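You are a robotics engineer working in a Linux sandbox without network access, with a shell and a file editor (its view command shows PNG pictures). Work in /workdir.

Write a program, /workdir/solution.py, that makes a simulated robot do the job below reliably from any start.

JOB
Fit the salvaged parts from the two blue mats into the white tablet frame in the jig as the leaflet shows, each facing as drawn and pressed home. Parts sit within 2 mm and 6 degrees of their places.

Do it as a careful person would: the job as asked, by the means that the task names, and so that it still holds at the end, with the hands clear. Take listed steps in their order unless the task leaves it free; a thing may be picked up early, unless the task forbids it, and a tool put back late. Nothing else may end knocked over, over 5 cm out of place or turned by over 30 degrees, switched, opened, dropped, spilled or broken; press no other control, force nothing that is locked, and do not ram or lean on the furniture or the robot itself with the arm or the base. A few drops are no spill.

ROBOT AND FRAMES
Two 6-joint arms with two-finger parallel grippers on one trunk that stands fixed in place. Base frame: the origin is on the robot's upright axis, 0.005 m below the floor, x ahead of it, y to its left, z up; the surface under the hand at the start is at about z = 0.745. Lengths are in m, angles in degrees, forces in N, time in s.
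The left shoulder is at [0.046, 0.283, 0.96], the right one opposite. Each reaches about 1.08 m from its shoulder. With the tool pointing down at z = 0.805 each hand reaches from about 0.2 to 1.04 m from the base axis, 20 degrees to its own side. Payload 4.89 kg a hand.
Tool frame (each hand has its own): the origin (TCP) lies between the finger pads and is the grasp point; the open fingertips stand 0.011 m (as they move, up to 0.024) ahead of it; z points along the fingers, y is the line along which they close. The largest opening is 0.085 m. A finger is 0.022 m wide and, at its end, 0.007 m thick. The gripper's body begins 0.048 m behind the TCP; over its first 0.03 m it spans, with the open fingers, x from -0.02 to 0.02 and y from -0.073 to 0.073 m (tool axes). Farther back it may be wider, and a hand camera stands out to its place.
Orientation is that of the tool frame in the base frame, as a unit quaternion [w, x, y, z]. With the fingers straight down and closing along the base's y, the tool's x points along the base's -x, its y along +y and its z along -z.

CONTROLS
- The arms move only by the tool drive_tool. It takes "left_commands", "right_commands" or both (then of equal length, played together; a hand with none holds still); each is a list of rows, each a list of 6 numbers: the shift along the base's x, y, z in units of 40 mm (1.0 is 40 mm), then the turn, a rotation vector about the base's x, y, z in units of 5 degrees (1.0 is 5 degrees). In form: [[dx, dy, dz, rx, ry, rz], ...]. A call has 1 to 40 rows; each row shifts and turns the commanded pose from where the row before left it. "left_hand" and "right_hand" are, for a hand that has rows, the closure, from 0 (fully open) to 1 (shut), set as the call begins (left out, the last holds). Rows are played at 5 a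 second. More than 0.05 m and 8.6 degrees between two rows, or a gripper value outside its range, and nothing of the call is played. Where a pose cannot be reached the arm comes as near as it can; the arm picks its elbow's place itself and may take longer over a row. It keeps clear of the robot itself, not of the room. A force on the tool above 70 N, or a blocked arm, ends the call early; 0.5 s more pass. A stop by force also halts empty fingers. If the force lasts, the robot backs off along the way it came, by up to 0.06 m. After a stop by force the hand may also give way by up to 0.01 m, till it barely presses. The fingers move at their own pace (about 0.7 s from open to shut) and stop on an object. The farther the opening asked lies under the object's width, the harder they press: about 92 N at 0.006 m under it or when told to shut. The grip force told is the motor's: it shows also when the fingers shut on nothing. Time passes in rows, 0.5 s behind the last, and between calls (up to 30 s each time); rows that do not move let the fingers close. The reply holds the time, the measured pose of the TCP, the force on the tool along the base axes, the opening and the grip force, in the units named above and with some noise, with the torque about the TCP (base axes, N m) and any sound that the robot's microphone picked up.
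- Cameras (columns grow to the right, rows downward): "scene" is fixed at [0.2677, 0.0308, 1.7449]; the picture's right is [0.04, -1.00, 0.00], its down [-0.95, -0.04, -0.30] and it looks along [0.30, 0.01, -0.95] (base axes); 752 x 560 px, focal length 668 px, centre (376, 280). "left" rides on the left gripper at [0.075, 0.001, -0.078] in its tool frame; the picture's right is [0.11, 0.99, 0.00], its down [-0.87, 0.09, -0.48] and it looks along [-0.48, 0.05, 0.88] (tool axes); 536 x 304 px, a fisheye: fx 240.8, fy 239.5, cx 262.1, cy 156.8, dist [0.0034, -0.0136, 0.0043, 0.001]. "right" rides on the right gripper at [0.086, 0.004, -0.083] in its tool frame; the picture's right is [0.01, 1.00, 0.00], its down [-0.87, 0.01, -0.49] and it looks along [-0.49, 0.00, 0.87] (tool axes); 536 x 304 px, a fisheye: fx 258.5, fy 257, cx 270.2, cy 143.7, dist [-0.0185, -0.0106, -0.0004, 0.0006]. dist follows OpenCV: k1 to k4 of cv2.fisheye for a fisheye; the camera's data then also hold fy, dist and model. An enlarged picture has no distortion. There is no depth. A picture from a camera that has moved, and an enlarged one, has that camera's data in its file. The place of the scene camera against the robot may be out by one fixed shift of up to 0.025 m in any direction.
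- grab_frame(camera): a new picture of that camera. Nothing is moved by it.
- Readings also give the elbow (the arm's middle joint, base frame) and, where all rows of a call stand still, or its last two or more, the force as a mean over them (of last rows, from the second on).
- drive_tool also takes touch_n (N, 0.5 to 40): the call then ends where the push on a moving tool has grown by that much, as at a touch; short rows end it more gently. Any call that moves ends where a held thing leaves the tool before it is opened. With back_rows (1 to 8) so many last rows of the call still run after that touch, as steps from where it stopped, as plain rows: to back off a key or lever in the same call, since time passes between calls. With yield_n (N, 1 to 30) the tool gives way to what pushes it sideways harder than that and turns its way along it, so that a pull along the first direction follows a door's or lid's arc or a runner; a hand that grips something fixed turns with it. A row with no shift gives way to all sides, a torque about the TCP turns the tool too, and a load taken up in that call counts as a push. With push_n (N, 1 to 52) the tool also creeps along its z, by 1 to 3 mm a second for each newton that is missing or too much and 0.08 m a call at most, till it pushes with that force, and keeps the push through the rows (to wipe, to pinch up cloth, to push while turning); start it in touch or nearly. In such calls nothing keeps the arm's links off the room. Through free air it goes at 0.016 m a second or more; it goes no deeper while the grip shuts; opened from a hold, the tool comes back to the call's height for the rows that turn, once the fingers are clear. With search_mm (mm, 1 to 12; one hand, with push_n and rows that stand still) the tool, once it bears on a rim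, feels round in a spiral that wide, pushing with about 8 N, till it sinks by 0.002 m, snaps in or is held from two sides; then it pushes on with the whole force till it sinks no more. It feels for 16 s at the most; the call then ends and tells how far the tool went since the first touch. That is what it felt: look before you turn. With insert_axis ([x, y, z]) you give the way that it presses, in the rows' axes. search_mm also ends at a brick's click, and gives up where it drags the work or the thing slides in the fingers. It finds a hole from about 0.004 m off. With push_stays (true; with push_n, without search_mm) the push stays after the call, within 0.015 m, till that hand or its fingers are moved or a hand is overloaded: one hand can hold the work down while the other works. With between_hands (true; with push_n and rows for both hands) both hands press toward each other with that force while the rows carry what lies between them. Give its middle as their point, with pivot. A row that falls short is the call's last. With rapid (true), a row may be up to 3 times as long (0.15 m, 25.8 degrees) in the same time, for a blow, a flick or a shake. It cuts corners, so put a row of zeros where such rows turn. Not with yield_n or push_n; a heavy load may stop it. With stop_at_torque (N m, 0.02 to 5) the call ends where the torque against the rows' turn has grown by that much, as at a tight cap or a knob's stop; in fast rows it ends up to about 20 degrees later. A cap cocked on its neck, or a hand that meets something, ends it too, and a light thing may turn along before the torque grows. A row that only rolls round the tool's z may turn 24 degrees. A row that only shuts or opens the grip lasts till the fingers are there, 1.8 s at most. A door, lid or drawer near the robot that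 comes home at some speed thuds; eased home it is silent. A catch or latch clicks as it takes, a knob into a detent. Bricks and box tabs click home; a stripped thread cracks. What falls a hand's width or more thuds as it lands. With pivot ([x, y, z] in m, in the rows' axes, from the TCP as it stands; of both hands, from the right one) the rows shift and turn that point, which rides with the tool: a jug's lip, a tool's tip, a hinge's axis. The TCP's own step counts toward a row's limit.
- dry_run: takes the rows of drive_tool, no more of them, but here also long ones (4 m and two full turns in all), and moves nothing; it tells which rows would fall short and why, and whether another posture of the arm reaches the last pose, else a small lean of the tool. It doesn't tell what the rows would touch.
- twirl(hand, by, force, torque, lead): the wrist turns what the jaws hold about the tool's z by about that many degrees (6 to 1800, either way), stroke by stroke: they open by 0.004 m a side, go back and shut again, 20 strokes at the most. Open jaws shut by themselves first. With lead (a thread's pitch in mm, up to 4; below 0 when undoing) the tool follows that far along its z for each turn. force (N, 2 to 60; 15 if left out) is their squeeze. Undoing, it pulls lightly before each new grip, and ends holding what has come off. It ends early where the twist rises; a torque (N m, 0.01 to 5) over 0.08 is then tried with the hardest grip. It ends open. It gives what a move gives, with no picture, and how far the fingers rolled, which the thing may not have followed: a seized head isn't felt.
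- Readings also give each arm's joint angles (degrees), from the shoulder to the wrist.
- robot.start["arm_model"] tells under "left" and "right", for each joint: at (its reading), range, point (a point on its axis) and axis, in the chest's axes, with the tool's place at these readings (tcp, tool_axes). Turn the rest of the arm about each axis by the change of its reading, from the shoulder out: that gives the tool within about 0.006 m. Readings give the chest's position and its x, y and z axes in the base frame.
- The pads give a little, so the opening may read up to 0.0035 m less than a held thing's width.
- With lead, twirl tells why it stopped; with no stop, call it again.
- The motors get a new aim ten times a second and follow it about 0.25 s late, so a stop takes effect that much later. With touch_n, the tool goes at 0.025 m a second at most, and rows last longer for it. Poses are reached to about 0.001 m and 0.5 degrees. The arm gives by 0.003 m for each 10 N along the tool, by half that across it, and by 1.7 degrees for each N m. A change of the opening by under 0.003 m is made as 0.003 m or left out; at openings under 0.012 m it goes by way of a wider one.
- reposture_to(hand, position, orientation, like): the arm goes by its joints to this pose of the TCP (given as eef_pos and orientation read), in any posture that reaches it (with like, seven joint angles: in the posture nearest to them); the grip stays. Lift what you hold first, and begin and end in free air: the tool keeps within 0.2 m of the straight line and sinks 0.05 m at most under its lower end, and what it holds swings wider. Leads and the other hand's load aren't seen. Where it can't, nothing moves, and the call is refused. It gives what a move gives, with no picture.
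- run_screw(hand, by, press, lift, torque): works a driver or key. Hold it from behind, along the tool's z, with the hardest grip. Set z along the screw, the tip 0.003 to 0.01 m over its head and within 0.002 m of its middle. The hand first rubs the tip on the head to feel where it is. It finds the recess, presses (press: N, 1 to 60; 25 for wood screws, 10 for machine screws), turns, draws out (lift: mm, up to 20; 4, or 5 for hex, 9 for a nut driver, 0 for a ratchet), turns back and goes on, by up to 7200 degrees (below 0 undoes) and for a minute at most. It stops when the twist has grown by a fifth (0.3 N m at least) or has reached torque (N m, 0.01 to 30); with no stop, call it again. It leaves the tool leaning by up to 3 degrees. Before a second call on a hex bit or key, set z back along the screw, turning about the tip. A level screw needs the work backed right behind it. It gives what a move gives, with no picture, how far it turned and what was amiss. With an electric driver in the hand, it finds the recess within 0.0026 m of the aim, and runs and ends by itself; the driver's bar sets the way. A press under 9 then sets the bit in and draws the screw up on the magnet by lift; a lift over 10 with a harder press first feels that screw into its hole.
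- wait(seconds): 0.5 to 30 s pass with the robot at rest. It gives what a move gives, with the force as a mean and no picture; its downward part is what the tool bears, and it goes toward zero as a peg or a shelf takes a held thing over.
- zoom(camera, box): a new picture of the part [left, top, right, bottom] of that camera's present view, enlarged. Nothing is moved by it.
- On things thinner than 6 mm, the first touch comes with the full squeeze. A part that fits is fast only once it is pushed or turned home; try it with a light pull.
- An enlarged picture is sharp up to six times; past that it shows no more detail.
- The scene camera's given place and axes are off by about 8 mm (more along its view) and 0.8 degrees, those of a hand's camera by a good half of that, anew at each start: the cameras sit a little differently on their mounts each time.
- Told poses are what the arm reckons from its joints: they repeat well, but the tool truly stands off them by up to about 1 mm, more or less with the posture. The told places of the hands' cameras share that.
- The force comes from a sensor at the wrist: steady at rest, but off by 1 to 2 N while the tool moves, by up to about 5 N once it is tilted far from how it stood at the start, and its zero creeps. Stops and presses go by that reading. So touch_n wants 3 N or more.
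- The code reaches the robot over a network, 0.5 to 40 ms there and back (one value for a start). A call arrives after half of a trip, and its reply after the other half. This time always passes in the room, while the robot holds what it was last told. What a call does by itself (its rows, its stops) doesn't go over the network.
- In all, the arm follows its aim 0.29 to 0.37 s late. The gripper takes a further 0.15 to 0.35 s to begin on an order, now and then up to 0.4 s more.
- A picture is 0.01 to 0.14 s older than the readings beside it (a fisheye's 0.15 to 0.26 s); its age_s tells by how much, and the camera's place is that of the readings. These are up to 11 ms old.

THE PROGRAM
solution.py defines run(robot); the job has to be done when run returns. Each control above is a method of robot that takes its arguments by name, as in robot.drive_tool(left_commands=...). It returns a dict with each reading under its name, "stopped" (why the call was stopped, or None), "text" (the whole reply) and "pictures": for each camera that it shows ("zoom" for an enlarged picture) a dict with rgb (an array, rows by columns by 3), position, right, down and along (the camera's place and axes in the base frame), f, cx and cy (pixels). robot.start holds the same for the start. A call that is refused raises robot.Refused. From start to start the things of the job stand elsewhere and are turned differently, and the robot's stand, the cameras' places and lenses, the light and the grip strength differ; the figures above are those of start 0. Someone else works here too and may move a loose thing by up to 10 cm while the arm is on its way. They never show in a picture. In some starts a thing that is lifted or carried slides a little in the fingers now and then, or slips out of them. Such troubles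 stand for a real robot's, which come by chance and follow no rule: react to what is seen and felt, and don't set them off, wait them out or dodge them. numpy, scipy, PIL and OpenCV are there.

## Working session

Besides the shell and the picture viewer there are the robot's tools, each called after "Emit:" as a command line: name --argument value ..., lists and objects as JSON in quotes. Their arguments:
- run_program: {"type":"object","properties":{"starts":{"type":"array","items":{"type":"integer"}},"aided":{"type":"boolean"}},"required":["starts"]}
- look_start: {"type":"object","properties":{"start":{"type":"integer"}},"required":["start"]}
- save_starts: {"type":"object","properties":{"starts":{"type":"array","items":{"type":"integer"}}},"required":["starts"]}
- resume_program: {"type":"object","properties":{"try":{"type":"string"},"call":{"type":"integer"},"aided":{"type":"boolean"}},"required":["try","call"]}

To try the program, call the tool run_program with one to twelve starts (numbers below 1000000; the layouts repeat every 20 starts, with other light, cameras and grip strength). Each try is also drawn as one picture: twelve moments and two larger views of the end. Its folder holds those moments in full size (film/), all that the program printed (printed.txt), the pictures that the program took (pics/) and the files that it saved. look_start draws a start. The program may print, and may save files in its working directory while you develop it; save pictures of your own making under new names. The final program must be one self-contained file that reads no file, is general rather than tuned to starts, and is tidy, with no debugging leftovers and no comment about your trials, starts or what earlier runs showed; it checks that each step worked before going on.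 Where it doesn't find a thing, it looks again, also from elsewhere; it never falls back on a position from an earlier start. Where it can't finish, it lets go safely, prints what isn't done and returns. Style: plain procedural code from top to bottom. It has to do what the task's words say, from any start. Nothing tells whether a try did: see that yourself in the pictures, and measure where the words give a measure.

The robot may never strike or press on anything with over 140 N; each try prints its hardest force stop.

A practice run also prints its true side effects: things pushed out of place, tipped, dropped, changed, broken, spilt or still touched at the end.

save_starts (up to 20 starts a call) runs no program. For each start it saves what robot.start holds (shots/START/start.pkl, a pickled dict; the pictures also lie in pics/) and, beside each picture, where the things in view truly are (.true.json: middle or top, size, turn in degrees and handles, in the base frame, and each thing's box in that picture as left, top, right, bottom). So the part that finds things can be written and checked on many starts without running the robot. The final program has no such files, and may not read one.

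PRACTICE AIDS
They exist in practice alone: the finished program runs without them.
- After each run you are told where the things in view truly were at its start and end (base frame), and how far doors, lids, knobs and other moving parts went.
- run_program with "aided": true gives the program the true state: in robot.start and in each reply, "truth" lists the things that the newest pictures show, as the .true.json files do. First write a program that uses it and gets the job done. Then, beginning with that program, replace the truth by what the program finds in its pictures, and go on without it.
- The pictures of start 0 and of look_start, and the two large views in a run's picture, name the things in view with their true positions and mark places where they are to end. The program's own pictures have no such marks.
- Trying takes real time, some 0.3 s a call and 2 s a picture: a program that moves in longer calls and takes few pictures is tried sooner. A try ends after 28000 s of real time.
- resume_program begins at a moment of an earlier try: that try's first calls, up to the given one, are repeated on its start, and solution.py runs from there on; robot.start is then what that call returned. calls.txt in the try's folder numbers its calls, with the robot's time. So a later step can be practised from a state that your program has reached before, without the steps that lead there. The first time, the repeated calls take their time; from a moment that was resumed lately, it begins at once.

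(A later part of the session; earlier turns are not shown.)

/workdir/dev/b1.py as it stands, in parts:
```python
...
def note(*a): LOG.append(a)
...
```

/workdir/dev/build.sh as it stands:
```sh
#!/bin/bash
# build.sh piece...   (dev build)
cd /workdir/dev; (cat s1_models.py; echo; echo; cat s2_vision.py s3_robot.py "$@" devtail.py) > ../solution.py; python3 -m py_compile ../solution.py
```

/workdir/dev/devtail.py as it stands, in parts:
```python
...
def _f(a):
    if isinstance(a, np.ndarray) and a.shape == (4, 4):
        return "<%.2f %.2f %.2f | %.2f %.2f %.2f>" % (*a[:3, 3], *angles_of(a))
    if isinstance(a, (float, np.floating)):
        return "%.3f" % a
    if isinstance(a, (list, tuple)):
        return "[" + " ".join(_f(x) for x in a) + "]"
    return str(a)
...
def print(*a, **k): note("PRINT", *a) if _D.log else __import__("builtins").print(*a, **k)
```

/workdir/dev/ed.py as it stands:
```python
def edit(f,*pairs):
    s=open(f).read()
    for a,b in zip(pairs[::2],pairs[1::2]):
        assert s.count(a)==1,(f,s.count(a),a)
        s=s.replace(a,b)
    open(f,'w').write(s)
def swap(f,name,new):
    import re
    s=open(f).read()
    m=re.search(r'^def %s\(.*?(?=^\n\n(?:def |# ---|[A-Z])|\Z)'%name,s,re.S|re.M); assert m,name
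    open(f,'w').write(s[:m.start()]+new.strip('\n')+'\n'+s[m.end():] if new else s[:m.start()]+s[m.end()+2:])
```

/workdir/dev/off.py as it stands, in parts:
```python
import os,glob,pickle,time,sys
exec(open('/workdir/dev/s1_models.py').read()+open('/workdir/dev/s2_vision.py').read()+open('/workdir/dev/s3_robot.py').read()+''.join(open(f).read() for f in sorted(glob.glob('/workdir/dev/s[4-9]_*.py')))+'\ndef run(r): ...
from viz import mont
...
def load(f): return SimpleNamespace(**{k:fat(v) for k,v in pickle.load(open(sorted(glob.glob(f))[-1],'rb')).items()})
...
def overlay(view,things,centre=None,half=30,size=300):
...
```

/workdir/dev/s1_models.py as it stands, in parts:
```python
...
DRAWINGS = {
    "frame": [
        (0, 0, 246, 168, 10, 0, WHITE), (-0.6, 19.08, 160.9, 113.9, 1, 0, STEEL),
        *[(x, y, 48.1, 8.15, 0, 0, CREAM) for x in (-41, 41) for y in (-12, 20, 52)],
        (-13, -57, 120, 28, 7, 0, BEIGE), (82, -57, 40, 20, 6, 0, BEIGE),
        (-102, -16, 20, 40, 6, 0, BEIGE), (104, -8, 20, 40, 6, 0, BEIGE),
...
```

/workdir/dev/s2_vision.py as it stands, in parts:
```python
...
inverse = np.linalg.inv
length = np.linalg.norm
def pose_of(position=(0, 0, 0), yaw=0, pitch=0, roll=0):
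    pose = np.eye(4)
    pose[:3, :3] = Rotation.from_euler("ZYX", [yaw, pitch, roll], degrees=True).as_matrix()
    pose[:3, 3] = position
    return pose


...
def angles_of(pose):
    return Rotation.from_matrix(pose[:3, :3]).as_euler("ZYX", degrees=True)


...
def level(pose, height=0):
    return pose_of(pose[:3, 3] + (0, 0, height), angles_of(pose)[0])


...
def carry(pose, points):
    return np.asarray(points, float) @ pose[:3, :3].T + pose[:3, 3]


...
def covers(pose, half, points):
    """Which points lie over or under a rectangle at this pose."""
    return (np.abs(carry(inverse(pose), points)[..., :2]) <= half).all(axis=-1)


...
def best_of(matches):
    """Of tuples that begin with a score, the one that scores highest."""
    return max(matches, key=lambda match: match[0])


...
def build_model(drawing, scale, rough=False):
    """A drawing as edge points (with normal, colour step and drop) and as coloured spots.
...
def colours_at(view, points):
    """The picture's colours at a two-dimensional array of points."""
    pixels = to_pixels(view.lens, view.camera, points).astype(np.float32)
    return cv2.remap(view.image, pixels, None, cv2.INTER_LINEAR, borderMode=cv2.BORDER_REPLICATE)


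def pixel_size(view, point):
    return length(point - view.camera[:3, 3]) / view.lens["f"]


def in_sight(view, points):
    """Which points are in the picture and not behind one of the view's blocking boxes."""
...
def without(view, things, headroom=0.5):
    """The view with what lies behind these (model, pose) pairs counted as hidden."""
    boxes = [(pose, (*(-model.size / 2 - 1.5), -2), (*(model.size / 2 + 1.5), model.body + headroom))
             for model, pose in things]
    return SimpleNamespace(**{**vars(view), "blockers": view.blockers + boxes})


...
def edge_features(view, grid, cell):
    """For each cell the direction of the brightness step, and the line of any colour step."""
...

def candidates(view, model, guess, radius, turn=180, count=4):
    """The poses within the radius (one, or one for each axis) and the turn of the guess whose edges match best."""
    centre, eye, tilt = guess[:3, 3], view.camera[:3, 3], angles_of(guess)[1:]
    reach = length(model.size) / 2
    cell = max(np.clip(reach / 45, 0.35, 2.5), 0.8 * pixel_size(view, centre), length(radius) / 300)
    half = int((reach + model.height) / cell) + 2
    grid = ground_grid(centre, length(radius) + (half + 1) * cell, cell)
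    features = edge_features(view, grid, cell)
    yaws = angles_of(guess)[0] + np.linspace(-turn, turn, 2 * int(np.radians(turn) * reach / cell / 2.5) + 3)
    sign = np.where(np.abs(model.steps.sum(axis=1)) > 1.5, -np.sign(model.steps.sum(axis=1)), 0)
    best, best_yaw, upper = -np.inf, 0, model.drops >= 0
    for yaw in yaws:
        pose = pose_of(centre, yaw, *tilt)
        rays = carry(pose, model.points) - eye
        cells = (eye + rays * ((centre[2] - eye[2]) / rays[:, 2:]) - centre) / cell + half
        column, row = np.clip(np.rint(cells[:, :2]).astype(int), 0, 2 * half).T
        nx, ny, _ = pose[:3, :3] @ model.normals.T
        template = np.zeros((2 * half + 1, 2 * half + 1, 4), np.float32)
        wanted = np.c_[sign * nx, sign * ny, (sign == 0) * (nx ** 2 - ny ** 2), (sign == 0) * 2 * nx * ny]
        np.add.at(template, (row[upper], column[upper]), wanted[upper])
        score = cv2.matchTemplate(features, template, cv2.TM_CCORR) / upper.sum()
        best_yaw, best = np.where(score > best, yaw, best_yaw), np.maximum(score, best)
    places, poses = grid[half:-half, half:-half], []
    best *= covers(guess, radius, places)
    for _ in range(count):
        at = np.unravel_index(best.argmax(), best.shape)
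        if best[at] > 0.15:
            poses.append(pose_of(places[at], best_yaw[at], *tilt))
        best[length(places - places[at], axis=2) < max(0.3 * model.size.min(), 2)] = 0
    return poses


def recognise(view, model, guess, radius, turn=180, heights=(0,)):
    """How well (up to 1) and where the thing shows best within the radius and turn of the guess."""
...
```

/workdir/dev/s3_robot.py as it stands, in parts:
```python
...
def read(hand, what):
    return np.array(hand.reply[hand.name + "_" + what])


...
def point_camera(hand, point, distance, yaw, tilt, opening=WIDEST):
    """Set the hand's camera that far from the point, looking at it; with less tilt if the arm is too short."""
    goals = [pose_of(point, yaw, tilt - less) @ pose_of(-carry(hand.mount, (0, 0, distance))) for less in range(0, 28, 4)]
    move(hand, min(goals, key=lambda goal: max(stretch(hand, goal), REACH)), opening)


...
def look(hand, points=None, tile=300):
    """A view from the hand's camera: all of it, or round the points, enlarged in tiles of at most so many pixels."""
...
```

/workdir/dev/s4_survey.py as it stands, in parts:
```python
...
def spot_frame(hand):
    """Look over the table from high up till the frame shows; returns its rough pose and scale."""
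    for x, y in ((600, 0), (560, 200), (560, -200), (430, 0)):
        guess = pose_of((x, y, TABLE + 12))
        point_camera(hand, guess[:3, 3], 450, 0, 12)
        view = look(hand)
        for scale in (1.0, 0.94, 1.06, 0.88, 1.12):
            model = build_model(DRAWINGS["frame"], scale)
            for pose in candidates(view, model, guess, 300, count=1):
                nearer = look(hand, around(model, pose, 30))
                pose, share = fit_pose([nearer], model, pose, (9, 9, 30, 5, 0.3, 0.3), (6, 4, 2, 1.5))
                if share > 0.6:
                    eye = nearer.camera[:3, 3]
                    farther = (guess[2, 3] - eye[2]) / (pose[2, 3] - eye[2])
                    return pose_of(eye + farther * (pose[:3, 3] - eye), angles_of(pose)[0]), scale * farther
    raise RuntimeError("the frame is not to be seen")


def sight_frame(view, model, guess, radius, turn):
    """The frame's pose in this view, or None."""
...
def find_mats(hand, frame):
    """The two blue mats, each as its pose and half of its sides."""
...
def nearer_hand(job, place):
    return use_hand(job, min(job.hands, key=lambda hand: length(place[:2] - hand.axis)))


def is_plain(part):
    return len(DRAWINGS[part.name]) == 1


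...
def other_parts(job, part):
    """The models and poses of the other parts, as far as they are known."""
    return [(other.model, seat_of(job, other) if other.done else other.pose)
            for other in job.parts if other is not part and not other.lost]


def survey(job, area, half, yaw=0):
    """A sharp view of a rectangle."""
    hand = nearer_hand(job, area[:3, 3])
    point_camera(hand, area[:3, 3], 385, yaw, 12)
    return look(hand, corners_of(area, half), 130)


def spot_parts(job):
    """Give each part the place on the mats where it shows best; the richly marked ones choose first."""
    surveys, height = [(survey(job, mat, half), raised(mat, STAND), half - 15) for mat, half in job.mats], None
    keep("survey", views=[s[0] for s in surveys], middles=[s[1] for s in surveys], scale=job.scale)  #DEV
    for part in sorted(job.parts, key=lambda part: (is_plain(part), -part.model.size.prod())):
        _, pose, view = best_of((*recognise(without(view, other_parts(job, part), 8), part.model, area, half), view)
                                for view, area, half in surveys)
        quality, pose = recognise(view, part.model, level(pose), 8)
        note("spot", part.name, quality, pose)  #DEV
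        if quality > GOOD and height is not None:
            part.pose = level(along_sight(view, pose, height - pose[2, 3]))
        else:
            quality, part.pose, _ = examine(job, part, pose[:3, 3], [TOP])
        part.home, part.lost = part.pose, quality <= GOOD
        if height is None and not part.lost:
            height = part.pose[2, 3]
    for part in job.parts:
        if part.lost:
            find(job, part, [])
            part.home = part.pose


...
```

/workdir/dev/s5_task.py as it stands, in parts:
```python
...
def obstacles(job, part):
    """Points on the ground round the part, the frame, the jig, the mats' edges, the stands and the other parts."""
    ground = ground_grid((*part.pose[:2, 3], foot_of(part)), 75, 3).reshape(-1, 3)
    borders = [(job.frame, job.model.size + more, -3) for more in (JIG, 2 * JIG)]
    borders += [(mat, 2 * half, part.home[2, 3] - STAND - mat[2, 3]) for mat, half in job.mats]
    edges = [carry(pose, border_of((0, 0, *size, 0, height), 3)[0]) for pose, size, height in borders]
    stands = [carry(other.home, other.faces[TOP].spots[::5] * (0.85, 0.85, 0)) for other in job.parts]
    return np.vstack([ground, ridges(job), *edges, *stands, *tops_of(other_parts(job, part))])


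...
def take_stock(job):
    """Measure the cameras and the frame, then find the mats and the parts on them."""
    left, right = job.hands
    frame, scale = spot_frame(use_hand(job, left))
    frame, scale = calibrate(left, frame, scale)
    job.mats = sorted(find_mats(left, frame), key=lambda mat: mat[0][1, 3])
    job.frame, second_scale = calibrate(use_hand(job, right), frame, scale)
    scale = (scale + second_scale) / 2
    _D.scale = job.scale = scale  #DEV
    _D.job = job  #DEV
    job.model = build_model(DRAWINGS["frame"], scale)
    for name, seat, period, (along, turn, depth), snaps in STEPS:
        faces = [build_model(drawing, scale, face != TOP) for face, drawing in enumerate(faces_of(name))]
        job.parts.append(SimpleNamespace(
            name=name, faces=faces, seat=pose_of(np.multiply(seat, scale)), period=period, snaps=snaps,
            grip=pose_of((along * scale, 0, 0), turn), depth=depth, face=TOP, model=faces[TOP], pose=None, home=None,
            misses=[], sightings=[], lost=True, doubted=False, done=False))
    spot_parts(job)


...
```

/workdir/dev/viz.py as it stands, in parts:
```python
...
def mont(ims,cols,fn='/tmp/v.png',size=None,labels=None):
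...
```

```bash
cd /workdir/runs; stat -c '%y %n' 029_start210/k* 029_start219/k* 029_start201/k* | cut -c12-19,36-; python3 - <<'E'
import glob,os,numpy as np
for d in sorted(glob.glob('/workdir/runs/0[123]*')):
    t=np.sort([os.path.getmtime(f) for f in glob.glob(d+'/k*pkl')])
    if len(t)>2 and np.diff(t).max()>300: print(d[14:],np.sort(np.diff(t))[-1:].round(),end='; ')
E
cd ../dev; export OMP_NUM_THREADS=1; cat > a.py <<'E'
exec(open('/workdir/dev/off.py').read())
ims=[]
for run in ('029_start219','029_start210'):
    d=load('/workdir/runs/%s/k*survey.pkl'%run)
    for v,m in zip(d.views,d.middles): ims.append(overlay(v,[],m[:3,3],190,600))
mont(ims,2)
E
python3 a.py
```

```text
21:15:35 029_start210/k0048_survey.pkl
21:16:00 029_start210/k0054_examine_battery.pkl
21:23:18 029_start210/k0061_examine_flex_link.pkl
21:16:07 029_start219/k0048_survey.pkl
21:16:37 029_start219/k0055_examine_battery.pkl
21:15:33 029_start201/k0046_survey.pkl
21:16:00 029_start201/k0052_examine_battery.pkl
017_start40 [364.]; 017_start42 [361.]; 017_start43 [343.]; 017_start46 [357.]; 017_start47 [363.]; 022_start100 [384.]; 022_start102 [389.]; 022_start108 [312.]; 022_start111 [393.]; 023_start120 [706.]; 023_start122 [602.]; 023_start123 [736.]; 023_start124 [705.]; 023_start126 [741.]; 023_start127 [416.]; 023_start130 [561.]; 023_start133 [749.]; 023_start135 [721.]; 023_start138 [689.]; 025_start124 [341.]; 025_start133 [356.]; 025_start141 [349.]; 025_start155 [338.]; 028_start141 [327.]; 028_start151 [331.]; 028_start154 [336.]; 028_start155 [324.]; 029_start210 [438.]; 
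```

View /tmp/v.png

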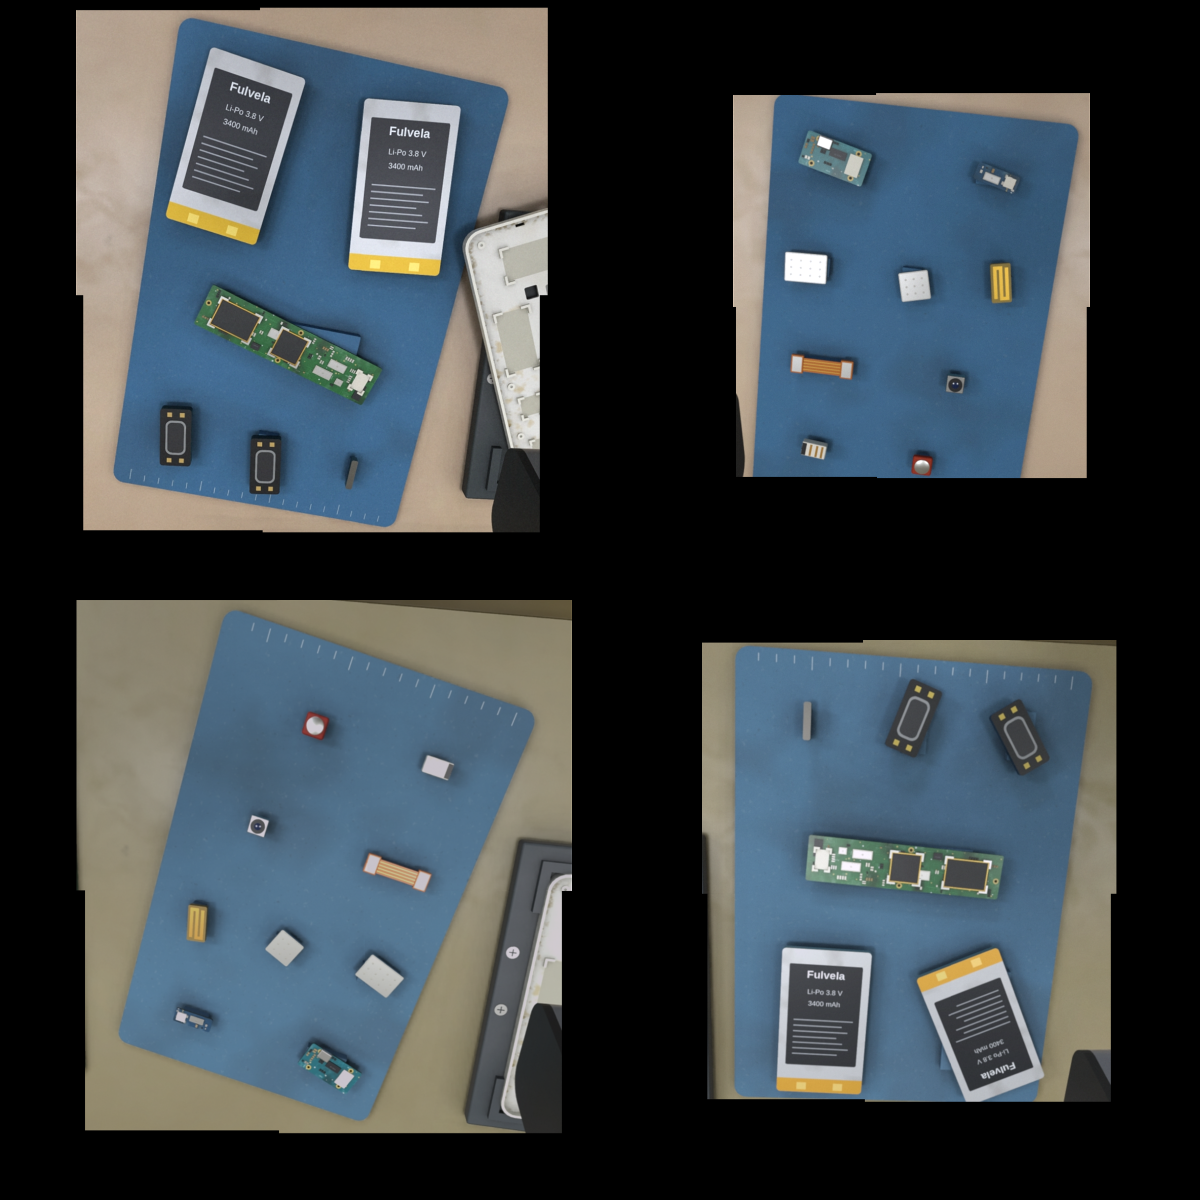

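```bash
cd /workdir/dev && python3 - <<'E'
from ed import *
swap('s2_vision.py','ground_grid','''
def ground_grid(centre, half, cell):
    """A level rectangle of points round the centre; rows run along y, columns along x."""
    x, y = np.meshgrid(*(np.arange(-count, count + 1) * cell for count in np.ones(2) * half // cell))
    return np.dstack([x, y, 0 * x]) + centre
''')
swap('s2_vision.py','candidates','''
def candidates(view, model, guess, radius, turn=180, count=4):
    """The poses within the radius (one, or one for each axis) and the turn of the guess whose edges match best."""
    plane, tilt, reach = level(guess), angles_of(guess)[1:], length(model.size) / 2
    eye = carry(inverse(plane), view.camera[:3, 3])
    cell = max(np.clip(reach / 45, 0.35, 2.5), 0.8 * pixel_size(view, plane[:3, 3]), np.max(radius) / 280)
    half = int((reach + model.height) / cell) + 2
    grid = ground_grid(0, radius + (half + 1) * cell, cell)
    features = edge_features(view, carry(plane, grid), cell)
    sign = np.where(np.abs(model.steps.sum(axis=1)) > 1.5, -np.sign(model.steps.sum(axis=1)), 0)
    best, best_yaw, upper = -np.inf, 0, model.drops >= 0
    for yaw in np.linspace(-turn, turn, 2 * int(np.radians(turn) * reach / cell / 2.5) + 3):
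        pose = pose_of(0, yaw, *tilt)
        rays = carry(pose, model.points) - eye
        cells = (eye - rays * eye[2] / rays[:, 2:]) / cell + half
        column, row = np.clip(np.rint(cells[:, :2]).astype(int), 0, 2 * half).T
        nx, ny, _ = pose[:3, :3] @ model.normals.T
        template = np.zeros((2 * half + 1, 2 * half + 1, 4), np.float32)
        wanted = np.c_[sign * nx, sign * ny, (sign == 0) * (nx ** 2 - ny ** 2), (sign == 0) * 2 * nx * ny]
        np.add.at(template, (row[upper], column[upper]), wanted[upper])
        score = cv2.matchTemplate(features, template, cv2.TM_CCORR) / upper.sum()
        best_yaw, best = np.where(score > best, yaw, best_yaw), np.maximum(score, best)
    places, poses = grid[half:-half, half:-half], []
    for _ in range(count):
        at = np.unravel_index(best.argmax(), best.shape)
        if best[at] > 0.15:
            poses.append(plane @ pose_of(places[at], best_yaw[at], *tilt))
        best[length(places - places[at], axis=2) < max(0.3 * model.size.min(), 2)] = 0
    return poses
''')
f='s4_survey.py'
swap(f,'find_mats','')
edit(f,'''def is_plain(part):''','''def find_mats(job):
    """The two blue mats from left to right, each as its pose and half of its sides."""
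    centre, cell = job.frame[:3, 3] - (0, 0, 10), 3
    grid = ground_grid(centre, 650, cell)
    mask = np.zeros(grid.shape[:2], bool)
    for places in ([(10, -230, 0), (-20, 0, 0), (10, 230, 0)], [(-60, 350, 0), (-60, -350, 0)]):
        for place in centre + places:
            hand = nearer_hand(job, place)
            point_camera(hand, place, 470, 0, 12)
            view = look(hand)
            red, green, blue = colours_at(view, grid).transpose(2, 0, 1)
            mask |= (blue > 1.3 * red) & (blue > green) & (blue > 40) & in_sight(view, grid) & covers(pose_of(place), 360, grid)
        solid = cv2.morphologyEx(mask.astype(np.uint8), cv2.MORPH_OPEN, np.ones((3, 3), np.uint8))
        outlines, _ = cv2.findContours(solid, cv2.RETR_EXTERNAL, cv2.CHAIN_APPROX_SIMPLE)
        boxes = [cv2.minAreaRect(cell * outline) for outline in outlines if cv2.contourArea(cell * outline) > 20000]
        mats = [(pose_of(grid[0, 0] + (*middle, 0), yaw), np.array(size) / 2) for middle, size, yaw in boxes]
        mats.sort(key=lambda mat: length(mat[0][:3, 3] - centre))
        note("mats", mats)  #DEV
        if len(mats) >= 2:
            return sorted(mats[:2], key=lambda mat: -mat[0][1, 3])
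    raise RuntimeError("the two blue mats are not to be seen")


def is_plain(part):''',
'''        _, pose, view = best_of((*recognise(without(view, other_parts(job, part), 8), part.model, area, half), view)
                                for view, area, half in surveys)
''','''        others = other_parts(job, part)
        _, pose, view = best_of((*recognise(without(view, others, 8), part.model, area, half, part.period / 2), view)
                                for view, area, half in surveys)
''',"half - 15)","half - 10)")
edit('s5_task.py','''    job.mats = sorted(find_mats(left, frame), key=lambda mat: mat[0][1, 3])
''','',"    job.model = build_model(DRAWINGS[\"frame\"], scale)\n","    job.model, job.mats = build_model(DRAWINGS[\"frame\"], scale), find_mats(job)\n")
E
export OMP_NUM_THREADS=1 OPENBLAS_NUM_THREADS=1; python3 b1.py 18
```

```text
026_start141 ex:flex l flex l:0.53 side k:0.98
026_start155 ex: side k:0.98
028_start127 ex: side k:0.98
028_start141 ex:flex l flex l:0.53 side k:0.98
028_start151 ex: side k:0.95
028_start154 ex: side k:0.98
028_start155 ex: side k:0.98
029_start201 ex: side k:0.98
029_start207 ex:aerial aerial:0.62 side k:0.99
029_start208 ex:flex l flex l:0.58 side k:0.98
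029_start210 ex:flex l,headph flex l:0.43 headph:0.49 side k:0.99
029_start211 ex: side k:0.87
029_start213 ex: side k:0.98
029_start215 ex: side k:0.98
029_start217 ex: side k:0.98
029_start218 ex: side k:0.98
Still running in the background as job /tmp/bash_jobs.1000/fcfe5e63a352 (pid 10187).
```

```bash
sleep 45; tail -3 /tmp/bash_jobs.1000/fcfe5e63a352/stdout; cd /workdir/dev; export OMP_NUM_THREADS=1; cat > a.py <<'E'
exec(open('/workdir/dev/off.py').read())
for f in ('028_start155/k1596_frame.pkl','028_start155/k1820_frame.pkl','028_start155/k1871_frame.pkl'):
    d=load('/workdir/runs/'+f); m=build_model(DRAWINGS['frame'],d.scale); t=time.time()
    print(_f(d.frame),_f(sight_frame(d.views[0],m,level(d.frame),110,30)),time.time()-t)
E
python3 a.py; ./build.sh s4_survey.py s5_task.py
```

```text
029_start219 ex: side k:0.93
030_start228 ex: side k:0.98
601.5731537342072
<641.72 107.42 766.17 | -93.29 0.07 -5.07> <634.36 111.82 767.07 | -97.47 -0.06 -5.63> 0.2690415382385254
<627.28 111.80 766.26 | -101.80 0.05 -5.13> <622.97 112.88 761.58 | -103.66 -0.08 -1.45> 0.2696712017059326
<627.28 111.80 766.26 | -101.80 0.05 -5.13> <622.78 112.38 761.51 | -103.61 0.08 -1.36> 0.5360422134399414
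```

Emit:
run_program --starts '[221,227,230,231,233,235,237,238,239,232]'

```text
start 221: the program ran to its end; ended at 1045 s after 693 calls; force stops 0; side effects: none; picture: runs/031_start221/film.png
truly, at the start (base frame, m): flat tablet battery middle [0.715, 0.561, 0.757], turned -103.0 degrees; flat tablet battery middle [0.707, 0.466, 0.757], turned -79.0 degrees; black tablet speaker middle [0.521, 0.514, 0.757], turned -86.0 degrees; black tablet speaker middle [0.8, -0.007, 0.756], turned -9.0 degrees; green main board middle [0.599, 0.515, 0.757], turned 121.0 degrees; teal charging board middle [0.517, 0.569, 0.756], turned 154.0 degrees; long shield can middle [0.73, -0.017, 0.755], turned 66.0 degrees; square shield can middle [0.747, -0.068, 0.755], turned 117.0 degrees; orange flex link middle [0.662, -0.034, 0.755], turned -109.0 degrees; white headphone jack middle [0.592, -0.045, 0.757], turned 112.0 degrees; gold aerial block middle [0.75, -0.13, 0.756], turned -80.0 degrees; camera module middle [0.675, -0.119, 0.757], turned -79.0 degrees; red buzzer motor middle [0.605, -0.118, 0.756], turned -79.0 degrees; narrow blue board middle [0.817, -0.095, 0.755], turned -96.0 degrees; grey side key middle [0.516, 0.455, 0.757], turned -90.0 degrees; blue parts mat middle [0.628, 0.512, 0.749], turned -90.0 degrees
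truly, at the end (base frame, m): flat tablet battery middle [0.714, 0.218, 0.759], turned -83.0 degrees; flat tablet battery middle [0.725, 0.139, 0.759], turned -83.0 degrees; black tablet speaker middle [0.706, 0.074, 0.759], turned -83.0 degrees; black tablet speaker middle [0.672, 0.272, 0.759], turned -83.0 degrees; green main board middle [0.644, 0.181, 0.759], turned -83.0 degrees; teal charging board middle [0.656, 0.09, 0.758], turned -83.0 degrees; long shield can middle [0.639, 0.218, 0.761], turned 97.0 degrees; square shield can middle [0.644, 0.181, 0.761], turned 95.0 degrees; orange flex link middle [0.652, 0.117, 0.762], turned -83.0 degrees; white headphone jack middle [0.629, 0.268, 0.76], turned -83.0 degrees; gold aerial block middle [0.718, 0.269, 0.759], turned -83.0 degrees; camera module middle [0.752, 0.28, 0.76], turned -83.0 degrees; red buzzer motor middle [0.75, 0.08, 0.759], turned -83.0 degrees; narrow blue board middle [0.778, 0.092, 0.758], turned -83.0 degrees; grey side key middle [0.728, 0.298, 0.759], turned -83.0 degrees; blue charging lead middle [0.544, 0.679, 0.745]

start 227: the program ran to its end; ended at 1452 s after 911 calls; force stops 0; side effects: none; picture: runs/031_start227/film.png
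truly, at the start (base frame, m): flat tablet battery middle [0.654, -0.104, 0.744], turned 129.0 degrees; flat tablet battery middle [0.684, -0.21, 0.744], turned 122.0 degrees; black tablet speaker middle [0.634, 0.431, 0.746], turned -27.0 degrees; black tablet speaker middle [0.504, -0.205, 0.745], turned -51.0 degrees; green main board middle [0.576, -0.194, 0.744], turned -69.0 degrees; teal charging board middle [0.479, -0.153, 0.744], turned -165.0 degrees; long shield can middle [0.558, 0.431, 0.744], turned 88.0 degrees; square shield can middle [0.561, 0.374, 0.744], turned -86.0 degrees; orange flex link middle [0.486, 0.423, 0.744], turned -88.0 degrees; white headphone jack middle [0.418, 0.422, 0.746], turned -102.0 degrees; gold aerial block middle [0.636, 0.335, 0.745], turned 151.0 degrees; camera module middle [0.49, 0.333, 0.746], turned 78.0 degrees; red buzzer motor middle [0.427, 0.346, 0.746], turned -87.0 degrees; narrow blue board middle [0.564, 0.308, 0.745], turned -159.0 degrees; grey side key middle [0.519, -0.271, 0.745], turned 106.0 degrees; bare tablet frame middle [0.612, 0.115, 0.75], turned -69.0 degrees
truly, at the end (base frame, m): flat tablet battery middle [0.659, 0.111, 0.748], turned -61.0 degrees; flat tablet battery middle [0.619, 0.184, 0.75], turned -61.0 degrees; black tablet speaker middle [0.665, 0.041, 0.748], turned -61.0 degrees; black tablet speaker middle [0.557, 0.221, 0.751], turned -61.0 degrees; green main board middle [0.564, 0.121, 0.75], turned -61.0 degrees; teal charging board middle [0.611, 0.037, 0.748], turned -62.0 degrees; long shield can middle [0.545, 0.155, 0.753], turned 118.0 degrees; square shield can middle [0.564, 0.121, 0.752], turned -61.0 degrees; orange flex link middle [0.597, 0.061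, 0.752], turned -62.0 degrees; white headphone jack middle [0.516, 0.199, 0.752], turned -61.0 degrees; gold aerial block middle [0.602, 0.235, 0.75], turned 118.0 degrees; camera module middle [0.631, 0.258, 0.751], turned -58.0 degrees; red buzzer motor middle [0.706, 0.064, 0.748], turned -61.0 degrees; narrow blue board middle [0.729, 0.086, 0.747], turned -61.0 degrees; grey side key middle [0.602, 0.267, 0.751], turned 119.0 degrees; blue charging lead middle [0.465, 0.602, 0.735]

start 230: the program ran to its end; ended at 1065 s after 701 calls; force stops 0; side effects: none; picture: runs/031_start230/film.png
truly, at the start (base frame, m): flat tablet battery middle [0.659, 0.277, 0.762], turned -68.0 degrees; flat tablet battery middle [0.653, 0.172, 0.762], turned 86.0 degrees; black tablet speaker middle [0.471, 0.292, 0.763], turned -59.0 degrees; black tablet speaker middle [0.461, 0.228, 0.763], turned 68.0 degrees; green main board middle [0.55, 0.225, 0.762], turned -96.0 degrees; teal charging board middle [0.686, -0.287, 0.761], turned -120.0 degrees; long shield can middle [0.614, -0.26, 0.761], turned -124.0 degrees; square shield can middle [0.6, -0.322, 0.761], turned 53.0 degrees; orange flex link middle [0.544, -0.255, 0.761], turned -105.0 degrees; white headphone jack middle [0.48, -0.238, 0.762], turned -105.0 degrees; gold aerial block middle [0.588, -0.38, 0.761], turned -93.0 degrees; camera module middle [0.522, -0.342, 0.762], turned -105.0 degrees; red buzzer motor middle [0.461, -0.31, 0.762], turned -105.0 degrees; narrow blue board middle [0.658, -0.383, 0.761], turned -105.0 degrees; grey side key middle [0.463, 0.167, 0.763], turned -93.0 degrees; blue parts mat middle [0.566, -0.312, 0.754], turned -105.0 degrees
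truly, at the end (base frame, m): flat tablet battery middle [0.644, -0.086, 0.764], turned -92.0 degrees; flat tablet battery middle [0.647, -0.003, 0.764], turned -92.0 degrees; black tablet speaker middle [0.613, 0.06, 0.765], turned 88.0 degrees; black tablet speaker middle [0.614, -0.148, 0.765], turned 88.0 degrees; green main board middle [0.568, -0.028, 0.764], turned -92.0 degrees; teal charging board middle [0.565, -0.124, 0.764], turned -92.0 degrees; long shield can middle [0.57, 0.01, 0.767], turned -92.0 degrees; square shield can middle [0.568, -0.028, 0.767], turned 88.0 degrees; orange flex link middle [0.566, -0.096, 0.767], turned -93.0 degrees; white headphone jack middle [0.568, 0.063, 0.765], turned -92.0 degrees; gold aerial block middle [0.659, 0.049, 0.764], turned -92.0 degrees; camera module middle [0.695, 0.054, 0.765], turned -92.0 degrees; red buzzer motor middle [0.66, -0.15, 0.765], turned -2.0 degrees; narrow blue board middle [0.69, -0.143, 0.764], turned -92.0 degrees; grey side key middle [0.675, 0.076, 0.765], turned -92.0 degrees; white battery middle [0.516, -0.534, 0.761], turned -91.0 degrees

start 231: the program ran to its end; ended at 1621 s after 967 calls; force stops 0; side effects: none; picture: runs/031_start231/film.png
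truly, at the start (base frame, m): flat tablet battery middle [0.59, 0.574, 0.745], turned -100.0 degrees; flat tablet battery middle [0.618, 0.487, 0.745], turned 109.0 degrees; black tablet speaker middle [0.411, 0.532, 0.746], turned -47.0 degrees; black tablet speaker middle [0.725, -0.063, 0.746], turned -8.0 degrees; green main board middle [0.505, 0.488, 0.745], turned 74.0 degrees; teal charging board middle [0.426, 0.468, 0.745], turned -168.0 degrees; long shield can middle [0.654, -0.039, 0.744], turned -129.0 degrees; square shield can middle [0.649, -0.106, 0.744], turned -118.0 degrees; orange flex link middle [0.581, -0.048, 0.744], turned -91.0 degrees; white headphone jack middle [0.522, -0.04, 0.746], turned -96.0 degrees; gold aerial block middle [0.641, -0.163, 0.745], turned -96.0 degrees; camera module middle [0.573, -0.132, 0.746], turned -111.0 degrees; red buzzer motor middle [0.509, -0.115, 0.746], turned -110.0 degrees; narrow blue board middle [0.712, -0.157, 0.745], turned 89.0 degrees; grey side key middle [0.443, 0.412, 0.746], turned 139.0 degrees; blue parts mat middle [0.531, 0.503, 0.738], turned -72.0 degrees
truly, at the end (base frame, m): flat tablet battery middle [0.628, 0.2, 0.748], turned -83.0 degrees; flat tablet battery middle [0.638, 0.119, 0.748], turned -83.0 degrees; black tablet speaker middle [0.585, 0.256, 0.749], turned -83.0 degrees; black tablet speaker middle [0.618, 0.053, 0.749], turned -84.0 degrees; green main board middle [0.555, 0.163, 0.748], turned -83.0 degrees; teal charging board middle [0.567, 0.069, 0.748], turned -83.0 degrees; long shield can middle [0.551, 0.2, 0.751], turned -83.0 degrees; square shield can middle [0.555, 0.163, 0.751], turned -174.0 degrees; orange flex link middle [0.564, 0.097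, 0.751], turned -82.0 degrees; white headphone jack middle [0.541, 0.251, 0.749], turned -83.0 degrees; gold aerial block middle [0.632, 0.252, 0.748], turned 98.0 degrees; camera module middle [0.667, 0.263, 0.749], turned -173.0 degrees; red buzzer motor middle [0.663, 0.059, 0.749], turned -173.0 degrees; narrow blue board middle [0.692, 0.07, 0.748], turned -83.0 degrees; grey side key middle [0.643, 0.281, 0.749], turned 97.0 degrees; blue parts mat middle [0.531, 0.503, 0.738], turned -72.0 degrees

start 233: the program ran to its end; ended at 1095 s after 685 calls; force stops 0; side effects: none; picture: runs/031_start233/film.png
truly, at the start (base frame, m): flat tablet battery middle [0.67, 0.37, 0.749], turned -71.0 degrees; flat tablet battery middle [0.694, 0.273, 0.749], turned -58.0 degrees; black tablet speaker middle [0.501, 0.326, 0.749], turned 127.0 degrees; black tablet speaker middle [0.522, 0.271, 0.749], turned 82.0 degrees; green main board middle [0.594, 0.286, 0.749], turned 96.0 degrees; teal charging board middle [0.648, -0.287, 0.749], turned -63.0 degrees; long shield can middle [0.585, -0.284, 0.749], turned -72.0 degrees; square shield can middle [0.581, -0.34, 0.749], turned -62.0 degrees; orange flex link middle [0.518, -0.292, 0.749], turned -89.0 degrees; white headphone jack middle [0.455, -0.291, 0.75], turned 95.0 degrees; gold aerial block middle [0.586, -0.396, 0.749], turned 92.0 degrees; camera module middle [0.518, -0.375, 0.751], turned -89.0 degrees; red buzzer motor middle [0.458, -0.359, 0.75], turned -74.0 degrees; narrow blue board middle [0.65, -0.376, 0.749], turned 92.0 degrees; grey side key middle [0.535, 0.214, 0.749], turned -74.0 degrees; blue parts mat middle [0.551, -0.338, 0.742], turned -89.0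 degrees
truly, at the end (base frame, m): flat tablet battery middle [0.663, 0.001, 0.752], turned -93.0 degrees; flat tablet battery middle [0.659, -0.08, 0.752], turned -93.0 degrees; black tablet speaker middle [0.629, 0.064, 0.753], turned -92.0 degrees; black tablet speaker middle [0.628, -0.142, 0.753], turned 87.0 degrees; green main board middle [0.584, -0.023, 0.752], turned -92.0 degrees; teal charging board middle [0.58, -0.118, 0.752], turned -93.0 degrees; long shield can middle [0.586, 0.015, 0.755], turned -93.0 degrees; square shield can middle [0.584, -0.023, 0.755], turned -2.0 degrees; orange flex link middle [0.582, -0.09, 0.755], turned -93.0 degrees; white headphone jack middle [0.585, 0.067, 0.753], turned -93.0 degrees; gold aerial block middle [0.675, 0.053, 0.752], turned -93.0 degrees; camera module middle [0.711, 0.057, 0.753], turned -2.0 degrees; red buzzer motor middle [0.674, -0.144, 0.753], turned -3.0 degrees; narrow blue board middle [0.704, -0.138, 0.752], turned -93.0 degrees; grey side key middle [0.691, 0.08, 0.753], turned -92.0 degrees; white battery middle [0.489, -0.569, 0.75], turned -77.0 degrees

start 235: the program ran to its end; ended at 1129 s after 707 calls; force stops 0; side effects: none; picture: runs/031_start235/film.png
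truly, at the start (base frame, m): flat tablet battery middle [0.658, 0.499, 0.759], turned 85.0 degrees; flat tablet battery middle [0.681, 0.4, 0.759], turned -87.0 degrees; black tablet speaker middle [0.482, 0.489, 0.759], turned 120.0 degrees; black tablet speaker middle [0.719, -0.195, 0.759], turned -30.0 degrees; green main board middle [0.565, 0.433, 0.759], turned -97.0 degrees; teal charging board middle [0.488, 0.429, 0.758], turned -2.0 degrees; long shield can middle [0.668, -0.152, 0.758], turned 42.0 degrees; square shield can middle [0.631, -0.209, 0.758], turned 33.0 degrees; orange flex link middle [0.595, -0.129, 0.758], turned -112.0 degrees; white headphone jack middle [0.541, -0.098, 0.759], turned 52.0 degrees; gold aerial block middle [0.606, -0.257, 0.758], turned 85.0 degrees; camera module middle [0.56, -0.208, 0.76], turned 49.0 degrees; red buzzer motor middle [0.512, -0.169, 0.759], turned 53.0 degrees; narrow blue board middle [0.674, -0.275, 0.758], turned -118.0 degrees; grey side key middle [0.5, 0.363, 0.759], turned -102.0 degrees; blue parts mat middle [0.605, -0.189, 0.751], turned -118.0 degrees
truly, at the end (base frame, m): flat tablet battery middle [0.657, 0.135, 0.761], turned -87.0 degrees; flat tablet battery middle [0.661, 0.058, 0.761], turned -87.0 degrees; black tablet speaker middle [0.638, -0.002, 0.762], turned 93.0 degrees; black tablet speaker middle [0.62, 0.19, 0.762], turned -87.0 degrees; green main board middle [0.586, 0.105, 0.762], turned -87.0 degrees; teal charging board middle [0.591, 0.016, 0.761], turned -87.0 degrees; long shield can middle [0.584, 0.14, 0.764], turned 93.0 degrees; square shield can middle [0.586, 0.105, 0.764], turned 3.0 degrees; orange flex link middle [0.59, 0.042, 0.764], turned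 -88.0 degrees; white headphone jack middle [0.578, 0.188, 0.762], turned -87.0 degrees; gold aerial block middle [0.663, 0.184, 0.761], turned -87.0 degrees; camera module middle [0.697, 0.191, 0.762], turned 2.0 degrees; red buzzer motor middle [0.681, 0.001, 0.762], turned 3.0 degrees; narrow blue board middle [0.708, 0.01, 0.761], turned -87.0 degrees; blue charging lead middle [0.515, 0.593, 0.748]; white battery middle [0.545, -0.436, 0.759], turned -86.0 degrees

start 237: the program ran to its end; ended at 1227 s after 728 calls; force stops 0; side effects: none; picture: runs/031_start237/film.png
truly, at the start (base frame, m): flat tablet battery middle [0.675, 0.229, 0.755], turned 79.0 degrees; flat tablet battery middle [0.648, 0.128, 0.755], turned -109.0 degrees; black tablet speaker middle [0.686, -0.364, 0.755], turned -5.0 degrees; black tablet speaker middle [0.494, 0.216, 0.755], turned -89.0 degrees; green main board middle [0.566, 0.193, 0.755], turned 83.0 degrees; teal charging board middle [0.508, 0.274, 0.754], turned -4.0 degrees; long shield can middle [0.622, -0.353, 0.754], turned -90.0 degrees; square shield can middle [0.621, -0.409, 0.754], turned 70.0 degrees; orange flex link middle [0.559, -0.356, 0.754], turned -96.0 degrees; white headphone jack middle [0.497, -0.352, 0.755], turned -82.0 degrees; gold aerial block middle [0.682, -0.453, 0.754], turned 2.0 degrees; camera module middle [0.551, -0.44, 0.755], turned -96.0 degrees; red buzzer motor middle [0.488, -0.42, 0.755], turned 53.0 degrees; narrow blue board middle [0.616, -0.471, 0.754], turned 167.0 degrees; grey side key middle [0.48, 0.151, 0.755], turned -101.0 degrees; blue parts mat middle [0.587, -0.406, 0.747], turned -96.0 degrees
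truly, at the end (base frame, m): flat tablet battery middle [0.655, -0.057, 0.757], turned -92.0 degrees; flat tablet battery middle [0.651, -0.139, 0.757], turned -92.0 degrees; black tablet speaker middle [0.621, -0.2, 0.758], turned 87.0 degrees; black tablet speaker middle [0.622, 0.005, 0.758], turned 88.0 degrees; green main board middle [0.577, -0.082, 0.757], turned -92.0 degrees; teal charging board middle [0.573, -0.176, 0.757], turned -93.0 degrees; long shield can middle [0.579, -0.044, 0.76], turned -92.0 degrees; square shield can middle [0.577, -0.082, 0.76], turned 88.0 degrees; orange flex link middle [0.574, -0.149, 0.76], turned -92.0 degrees; white headphone jack middle [0.577, 0.008, 0.758], turned -92.0 degrees; gold aerial block middle [0.667, -0.006, 0.757], turned 88.0 degrees; camera module middle [0.703, -0.002, 0.758], turned -93.0 degrees; red buzzer motor middle [0.667, -0.202, 0.758], turned 88.0 degrees; narrow blue board middle [0.697, -0.196, 0.757], turned -92.0 degrees; grey side key middle [0.682, 0.021, 0.758], turned -93.0 degrees; white battery middle [0.488, -0.592, 0.755], turned -100.0 degrees

start 238: the program ran to its end; ended at 1298 s after 801 calls; force stops 0; side effects: none; picture: runs/031_start238/film.png
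truly, at the start (base frame, m): flat tablet battery middle [0.639, 0.446, 0.761], turned -74.0 degrees; flat tablet battery middle [0.642, 0.345, 0.761], turned 106.0 degrees; black tablet speaker middle [0.441, 0.437, 0.762], turned -88.0 degrees; black tablet speaker middle [0.448, 0.383, 0.762], turned -80.0 degrees; green main board middle [0.524, 0.387, 0.761], turned -77.0 degrees; teal charging board middle [0.699, -0.163, 0.76], turned 50.0 degrees; long shield can middle [0.637, -0.144, 0.759], turned 92.0 degrees; square shield can middle [0.622, -0.206, 0.759], turned 75.0 degrees; orange flex link middle [0.569, -0.133, 0.759], turned -72.0 degrees; white headphone jack middle [0.506, -0.126, 0.761], turned -116.0 degrees; gold aerial block middle [0.678, -0.256, 0.76], turned 138.0 degrees; camera module middle [0.548, -0.224, 0.761], turned -103.0 degrees; red buzzer motor middle [0.49, -0.198, 0.76], turned 47.0 degrees; narrow blue board middle [0.613, -0.259, 0.76], turned 149.0 degrees; grey side key middle [0.447, 0.323, 0.762], turned -86.0 degrees; blue parts mat middle [0.555, 0.389, 0.754], turned -86.0 degrees
truly, at the end (base frame, m): flat tablet battery middle [0.617, 0.123, 0.763], turned -87.0 degrees; flat tablet battery middle [0.622, 0.047, 0.763], turned -87.0 degrees; black tablet speaker middle [0.581, 0.178, 0.764], turned -87.0 degrees; black tablet speaker middle [0.599, -0.013, 0.764], turned -87.0 degrees; green main board middle [0.547, 0.093, 0.763], turned -87.0 degrees; teal charging board middle [0.552, 0.005, 0.763], turned -87.0 degrees; long shield can middle [0.545, 0.129, 0.766], turned 93.0 degrees; square shield can middle [0.547, 0.093, 0.766], turned 3.0 degrees; orange flex link middle [0.55, 0.031, 0.766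], turned -87.0 degrees; white headphone jack middle [0.539, 0.177, 0.764], turned -87.0 degrees; gold aerial block middle [0.624, 0.172, 0.763], turned -86.0 degrees; camera module middle [0.657, 0.18, 0.764], turned -177.0 degrees; red buzzer motor middle [0.641, -0.011, 0.764], turned -87.0 degrees; narrow blue board middle [0.669, -0.002, 0.763], turned -87.0 degrees; grey side key middle [0.636, 0.199, 0.764], turned -87.0 degrees; white battery middle [0.53, -0.412, 0.761], turned -106.0 degrees

start 239: the program ran to its end; ended at 1752 s after 1024 calls; force stops 0; side effects: none; picture: runs/031_start239/film.png
truly, at the start (base frame, m): flat tablet battery middle [0.529, -0.323, 0.753], turned 75.0 degrees; flat tablet battery middle [0.548, -0.22, 0.753], turned 88.0 degrees; black tablet speaker middle [0.716, -0.358, 0.754], turned 89.0 degrees; black tablet speaker middle [0.736, -0.298, 0.754], turned -90.0 degrees; green main board middle [0.651, -0.285, 0.753], turned 65.0 degrees; teal charging board middle [0.551, 0.247, 0.753], turned -109.0 degrees; long shield can middle [0.619, 0.229, 0.752], turned -92.0 degrees; square shield can middle [0.627, 0.298, 0.752], turned -80.0 degrees; orange flex link middle [0.684, 0.24, 0.752], turned 86.0 degrees; white headphone jack middle [0.742, 0.235, 0.754], turned 80.0 degrees; gold aerial block middle [0.623, 0.352, 0.753], turned -83.0 degrees; camera module middle [0.69, 0.327, 0.754], turned 86.0 degrees; red buzzer motor middle [0.75, 0.308, 0.754], turned 86.0 degrees; narrow blue board middle [0.559, 0.345, 0.753], turned 71.0 degrees; grey side key middle [0.74, -0.24, 0.754], turned 81.0 degrees; bare tablet frame middle [0.614, -0.037, 0.758], turned -71.0 degrees
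truly, at the end (base frame, m): flat tablet battery middle [0.629, 0.007, 0.758], turned -75.0 degrees; flat tablet battery middle [0.651, -0.074, 0.759], turned -75.0 degrees; black tablet speaker middle [0.64, -0.143, 0.761], turned -75.0 degrees; black tablet speaker middle [0.578, 0.058, 0.758], turned 105.0 degrees; green main board middle [0.561, -0.041, 0.759], turned -75.0 degrees; teal charging board middle [0.586, -0.135, 0.76], turned -75.0 degrees; long shield can middle [0.551, -0.003, 0.761], turned -76.0 degrees; square shield can middle [0.561, -0.041, 0.762], turned -75.0 degrees; orange flex link middle [0.578, -0.107, 0.763], turned 105.0 degrees; white headphone jack middle [0.533, 0.047, 0.759], turned -75.0 degrees; gold aerial block middle [0.626, 0.061, 0.757], turned -75.0 degrees; camera module middle [0.66, 0.077, 0.758], turned 15.0 degrees; red buzzer motor middle [0.686, -0.131, 0.761], turned 15.0 degrees; narrow blue board middle [0.713, -0.115, 0.76], turned -75.0 degrees; grey side key middle [0.633, 0.092, 0.757], turned 105.0 degrees; white battery middle [0.543, -0.521, 0.753], turned -101.0 degrees

start 232: the program ran to its end; ended at 1086 s after 710 calls; force stops 0; side effects: none; picture: runs/031_start232/film.png
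truly, at the start (base frame, m): flat tablet battery middle [0.574, 0.279, 0.746], turned -65.0 degrees; flat tablet battery middle [0.572, 0.167, 0.746], turned 82.0 degrees; black tablet speaker middle [0.382, 0.28, 0.746], turned 70.0 degrees; black tablet speaker middle [0.379, 0.223, 0.746], turned 100.0 degrees; green main board middle [0.466, 0.215, 0.746], turned 107.0 degrees; teal charging board middle [0.615, -0.333, 0.745], turned -80.0 degrees; long shield can middle [0.554, -0.316, 0.745], turned 99.0 degrees; square shield can middle [0.538, -0.38, 0.745], turned -62.0 degrees; orange flex link middle [0.479, -0.316, 0.744], turned -94.0 degrees; white headphone jack middle [0.411, -0.317, 0.746], turned -87.0 degrees; gold aerial block middle [0.538, -0.441, 0.745], turned -95.0 degrees; camera module middle [0.468, -0.414, 0.747], turned -90.0 degrees; red buzzer motor middle [0.406, -0.391, 0.746], turned -95.0 degrees; narrow blue board middle [0.609, -0.429, 0.745], turned -95.0 degrees; grey side key middle [0.38, 0.154, 0.746], turned -89.0 degrees; blue parts mat middle [0.49, 0.219, 0.738], turned -89.0 degrees
truly, at the end (base frame, m): flat tablet battery middle [0.563, 0.037, 0.752], turned -75.0 degrees; flat tablet battery middle [0.585, -0.044, 0.751], turned -75.0 degrees; black tablet speaker middle [0.511, 0.087, 0.754], turned -75.0 degrees; black tablet speaker middle [0.574, -0.114, 0.75], turned 105.0 degrees; green main board middle [0.494, -0.011, 0.752], turned -75.0 degrees; teal charging board middle [0.52, -0.105, 0.749], turned -74.0 degrees; long shield can middle [0.484, 0.026, 0.755], turned 105.0 degrees; square shield can middle [0.494, -0.012, 0.754], turned -74.0 degrees; orange flex link middle [0.512, -0.078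, 0.753], turned -76.0 degrees; white headphone jack middle [0.466, 0.076, 0.754], turned -75.0 degrees; gold aerial block middle [0.559, 0.091, 0.753], turned 105.0 degrees; camera module middle [0.593, 0.106, 0.755], turned -165.0 degrees; red buzzer motor middle [0.62, -0.101, 0.75], turned -165.0 degrees; narrow blue board middle [0.647, -0.085, 0.75], turned -74.0 degrees; grey side key middle [0.566, 0.122, 0.755], turned -74.0 degrees; white battery middle [0.422, -0.563, 0.746], turned -102.0 degrees
```

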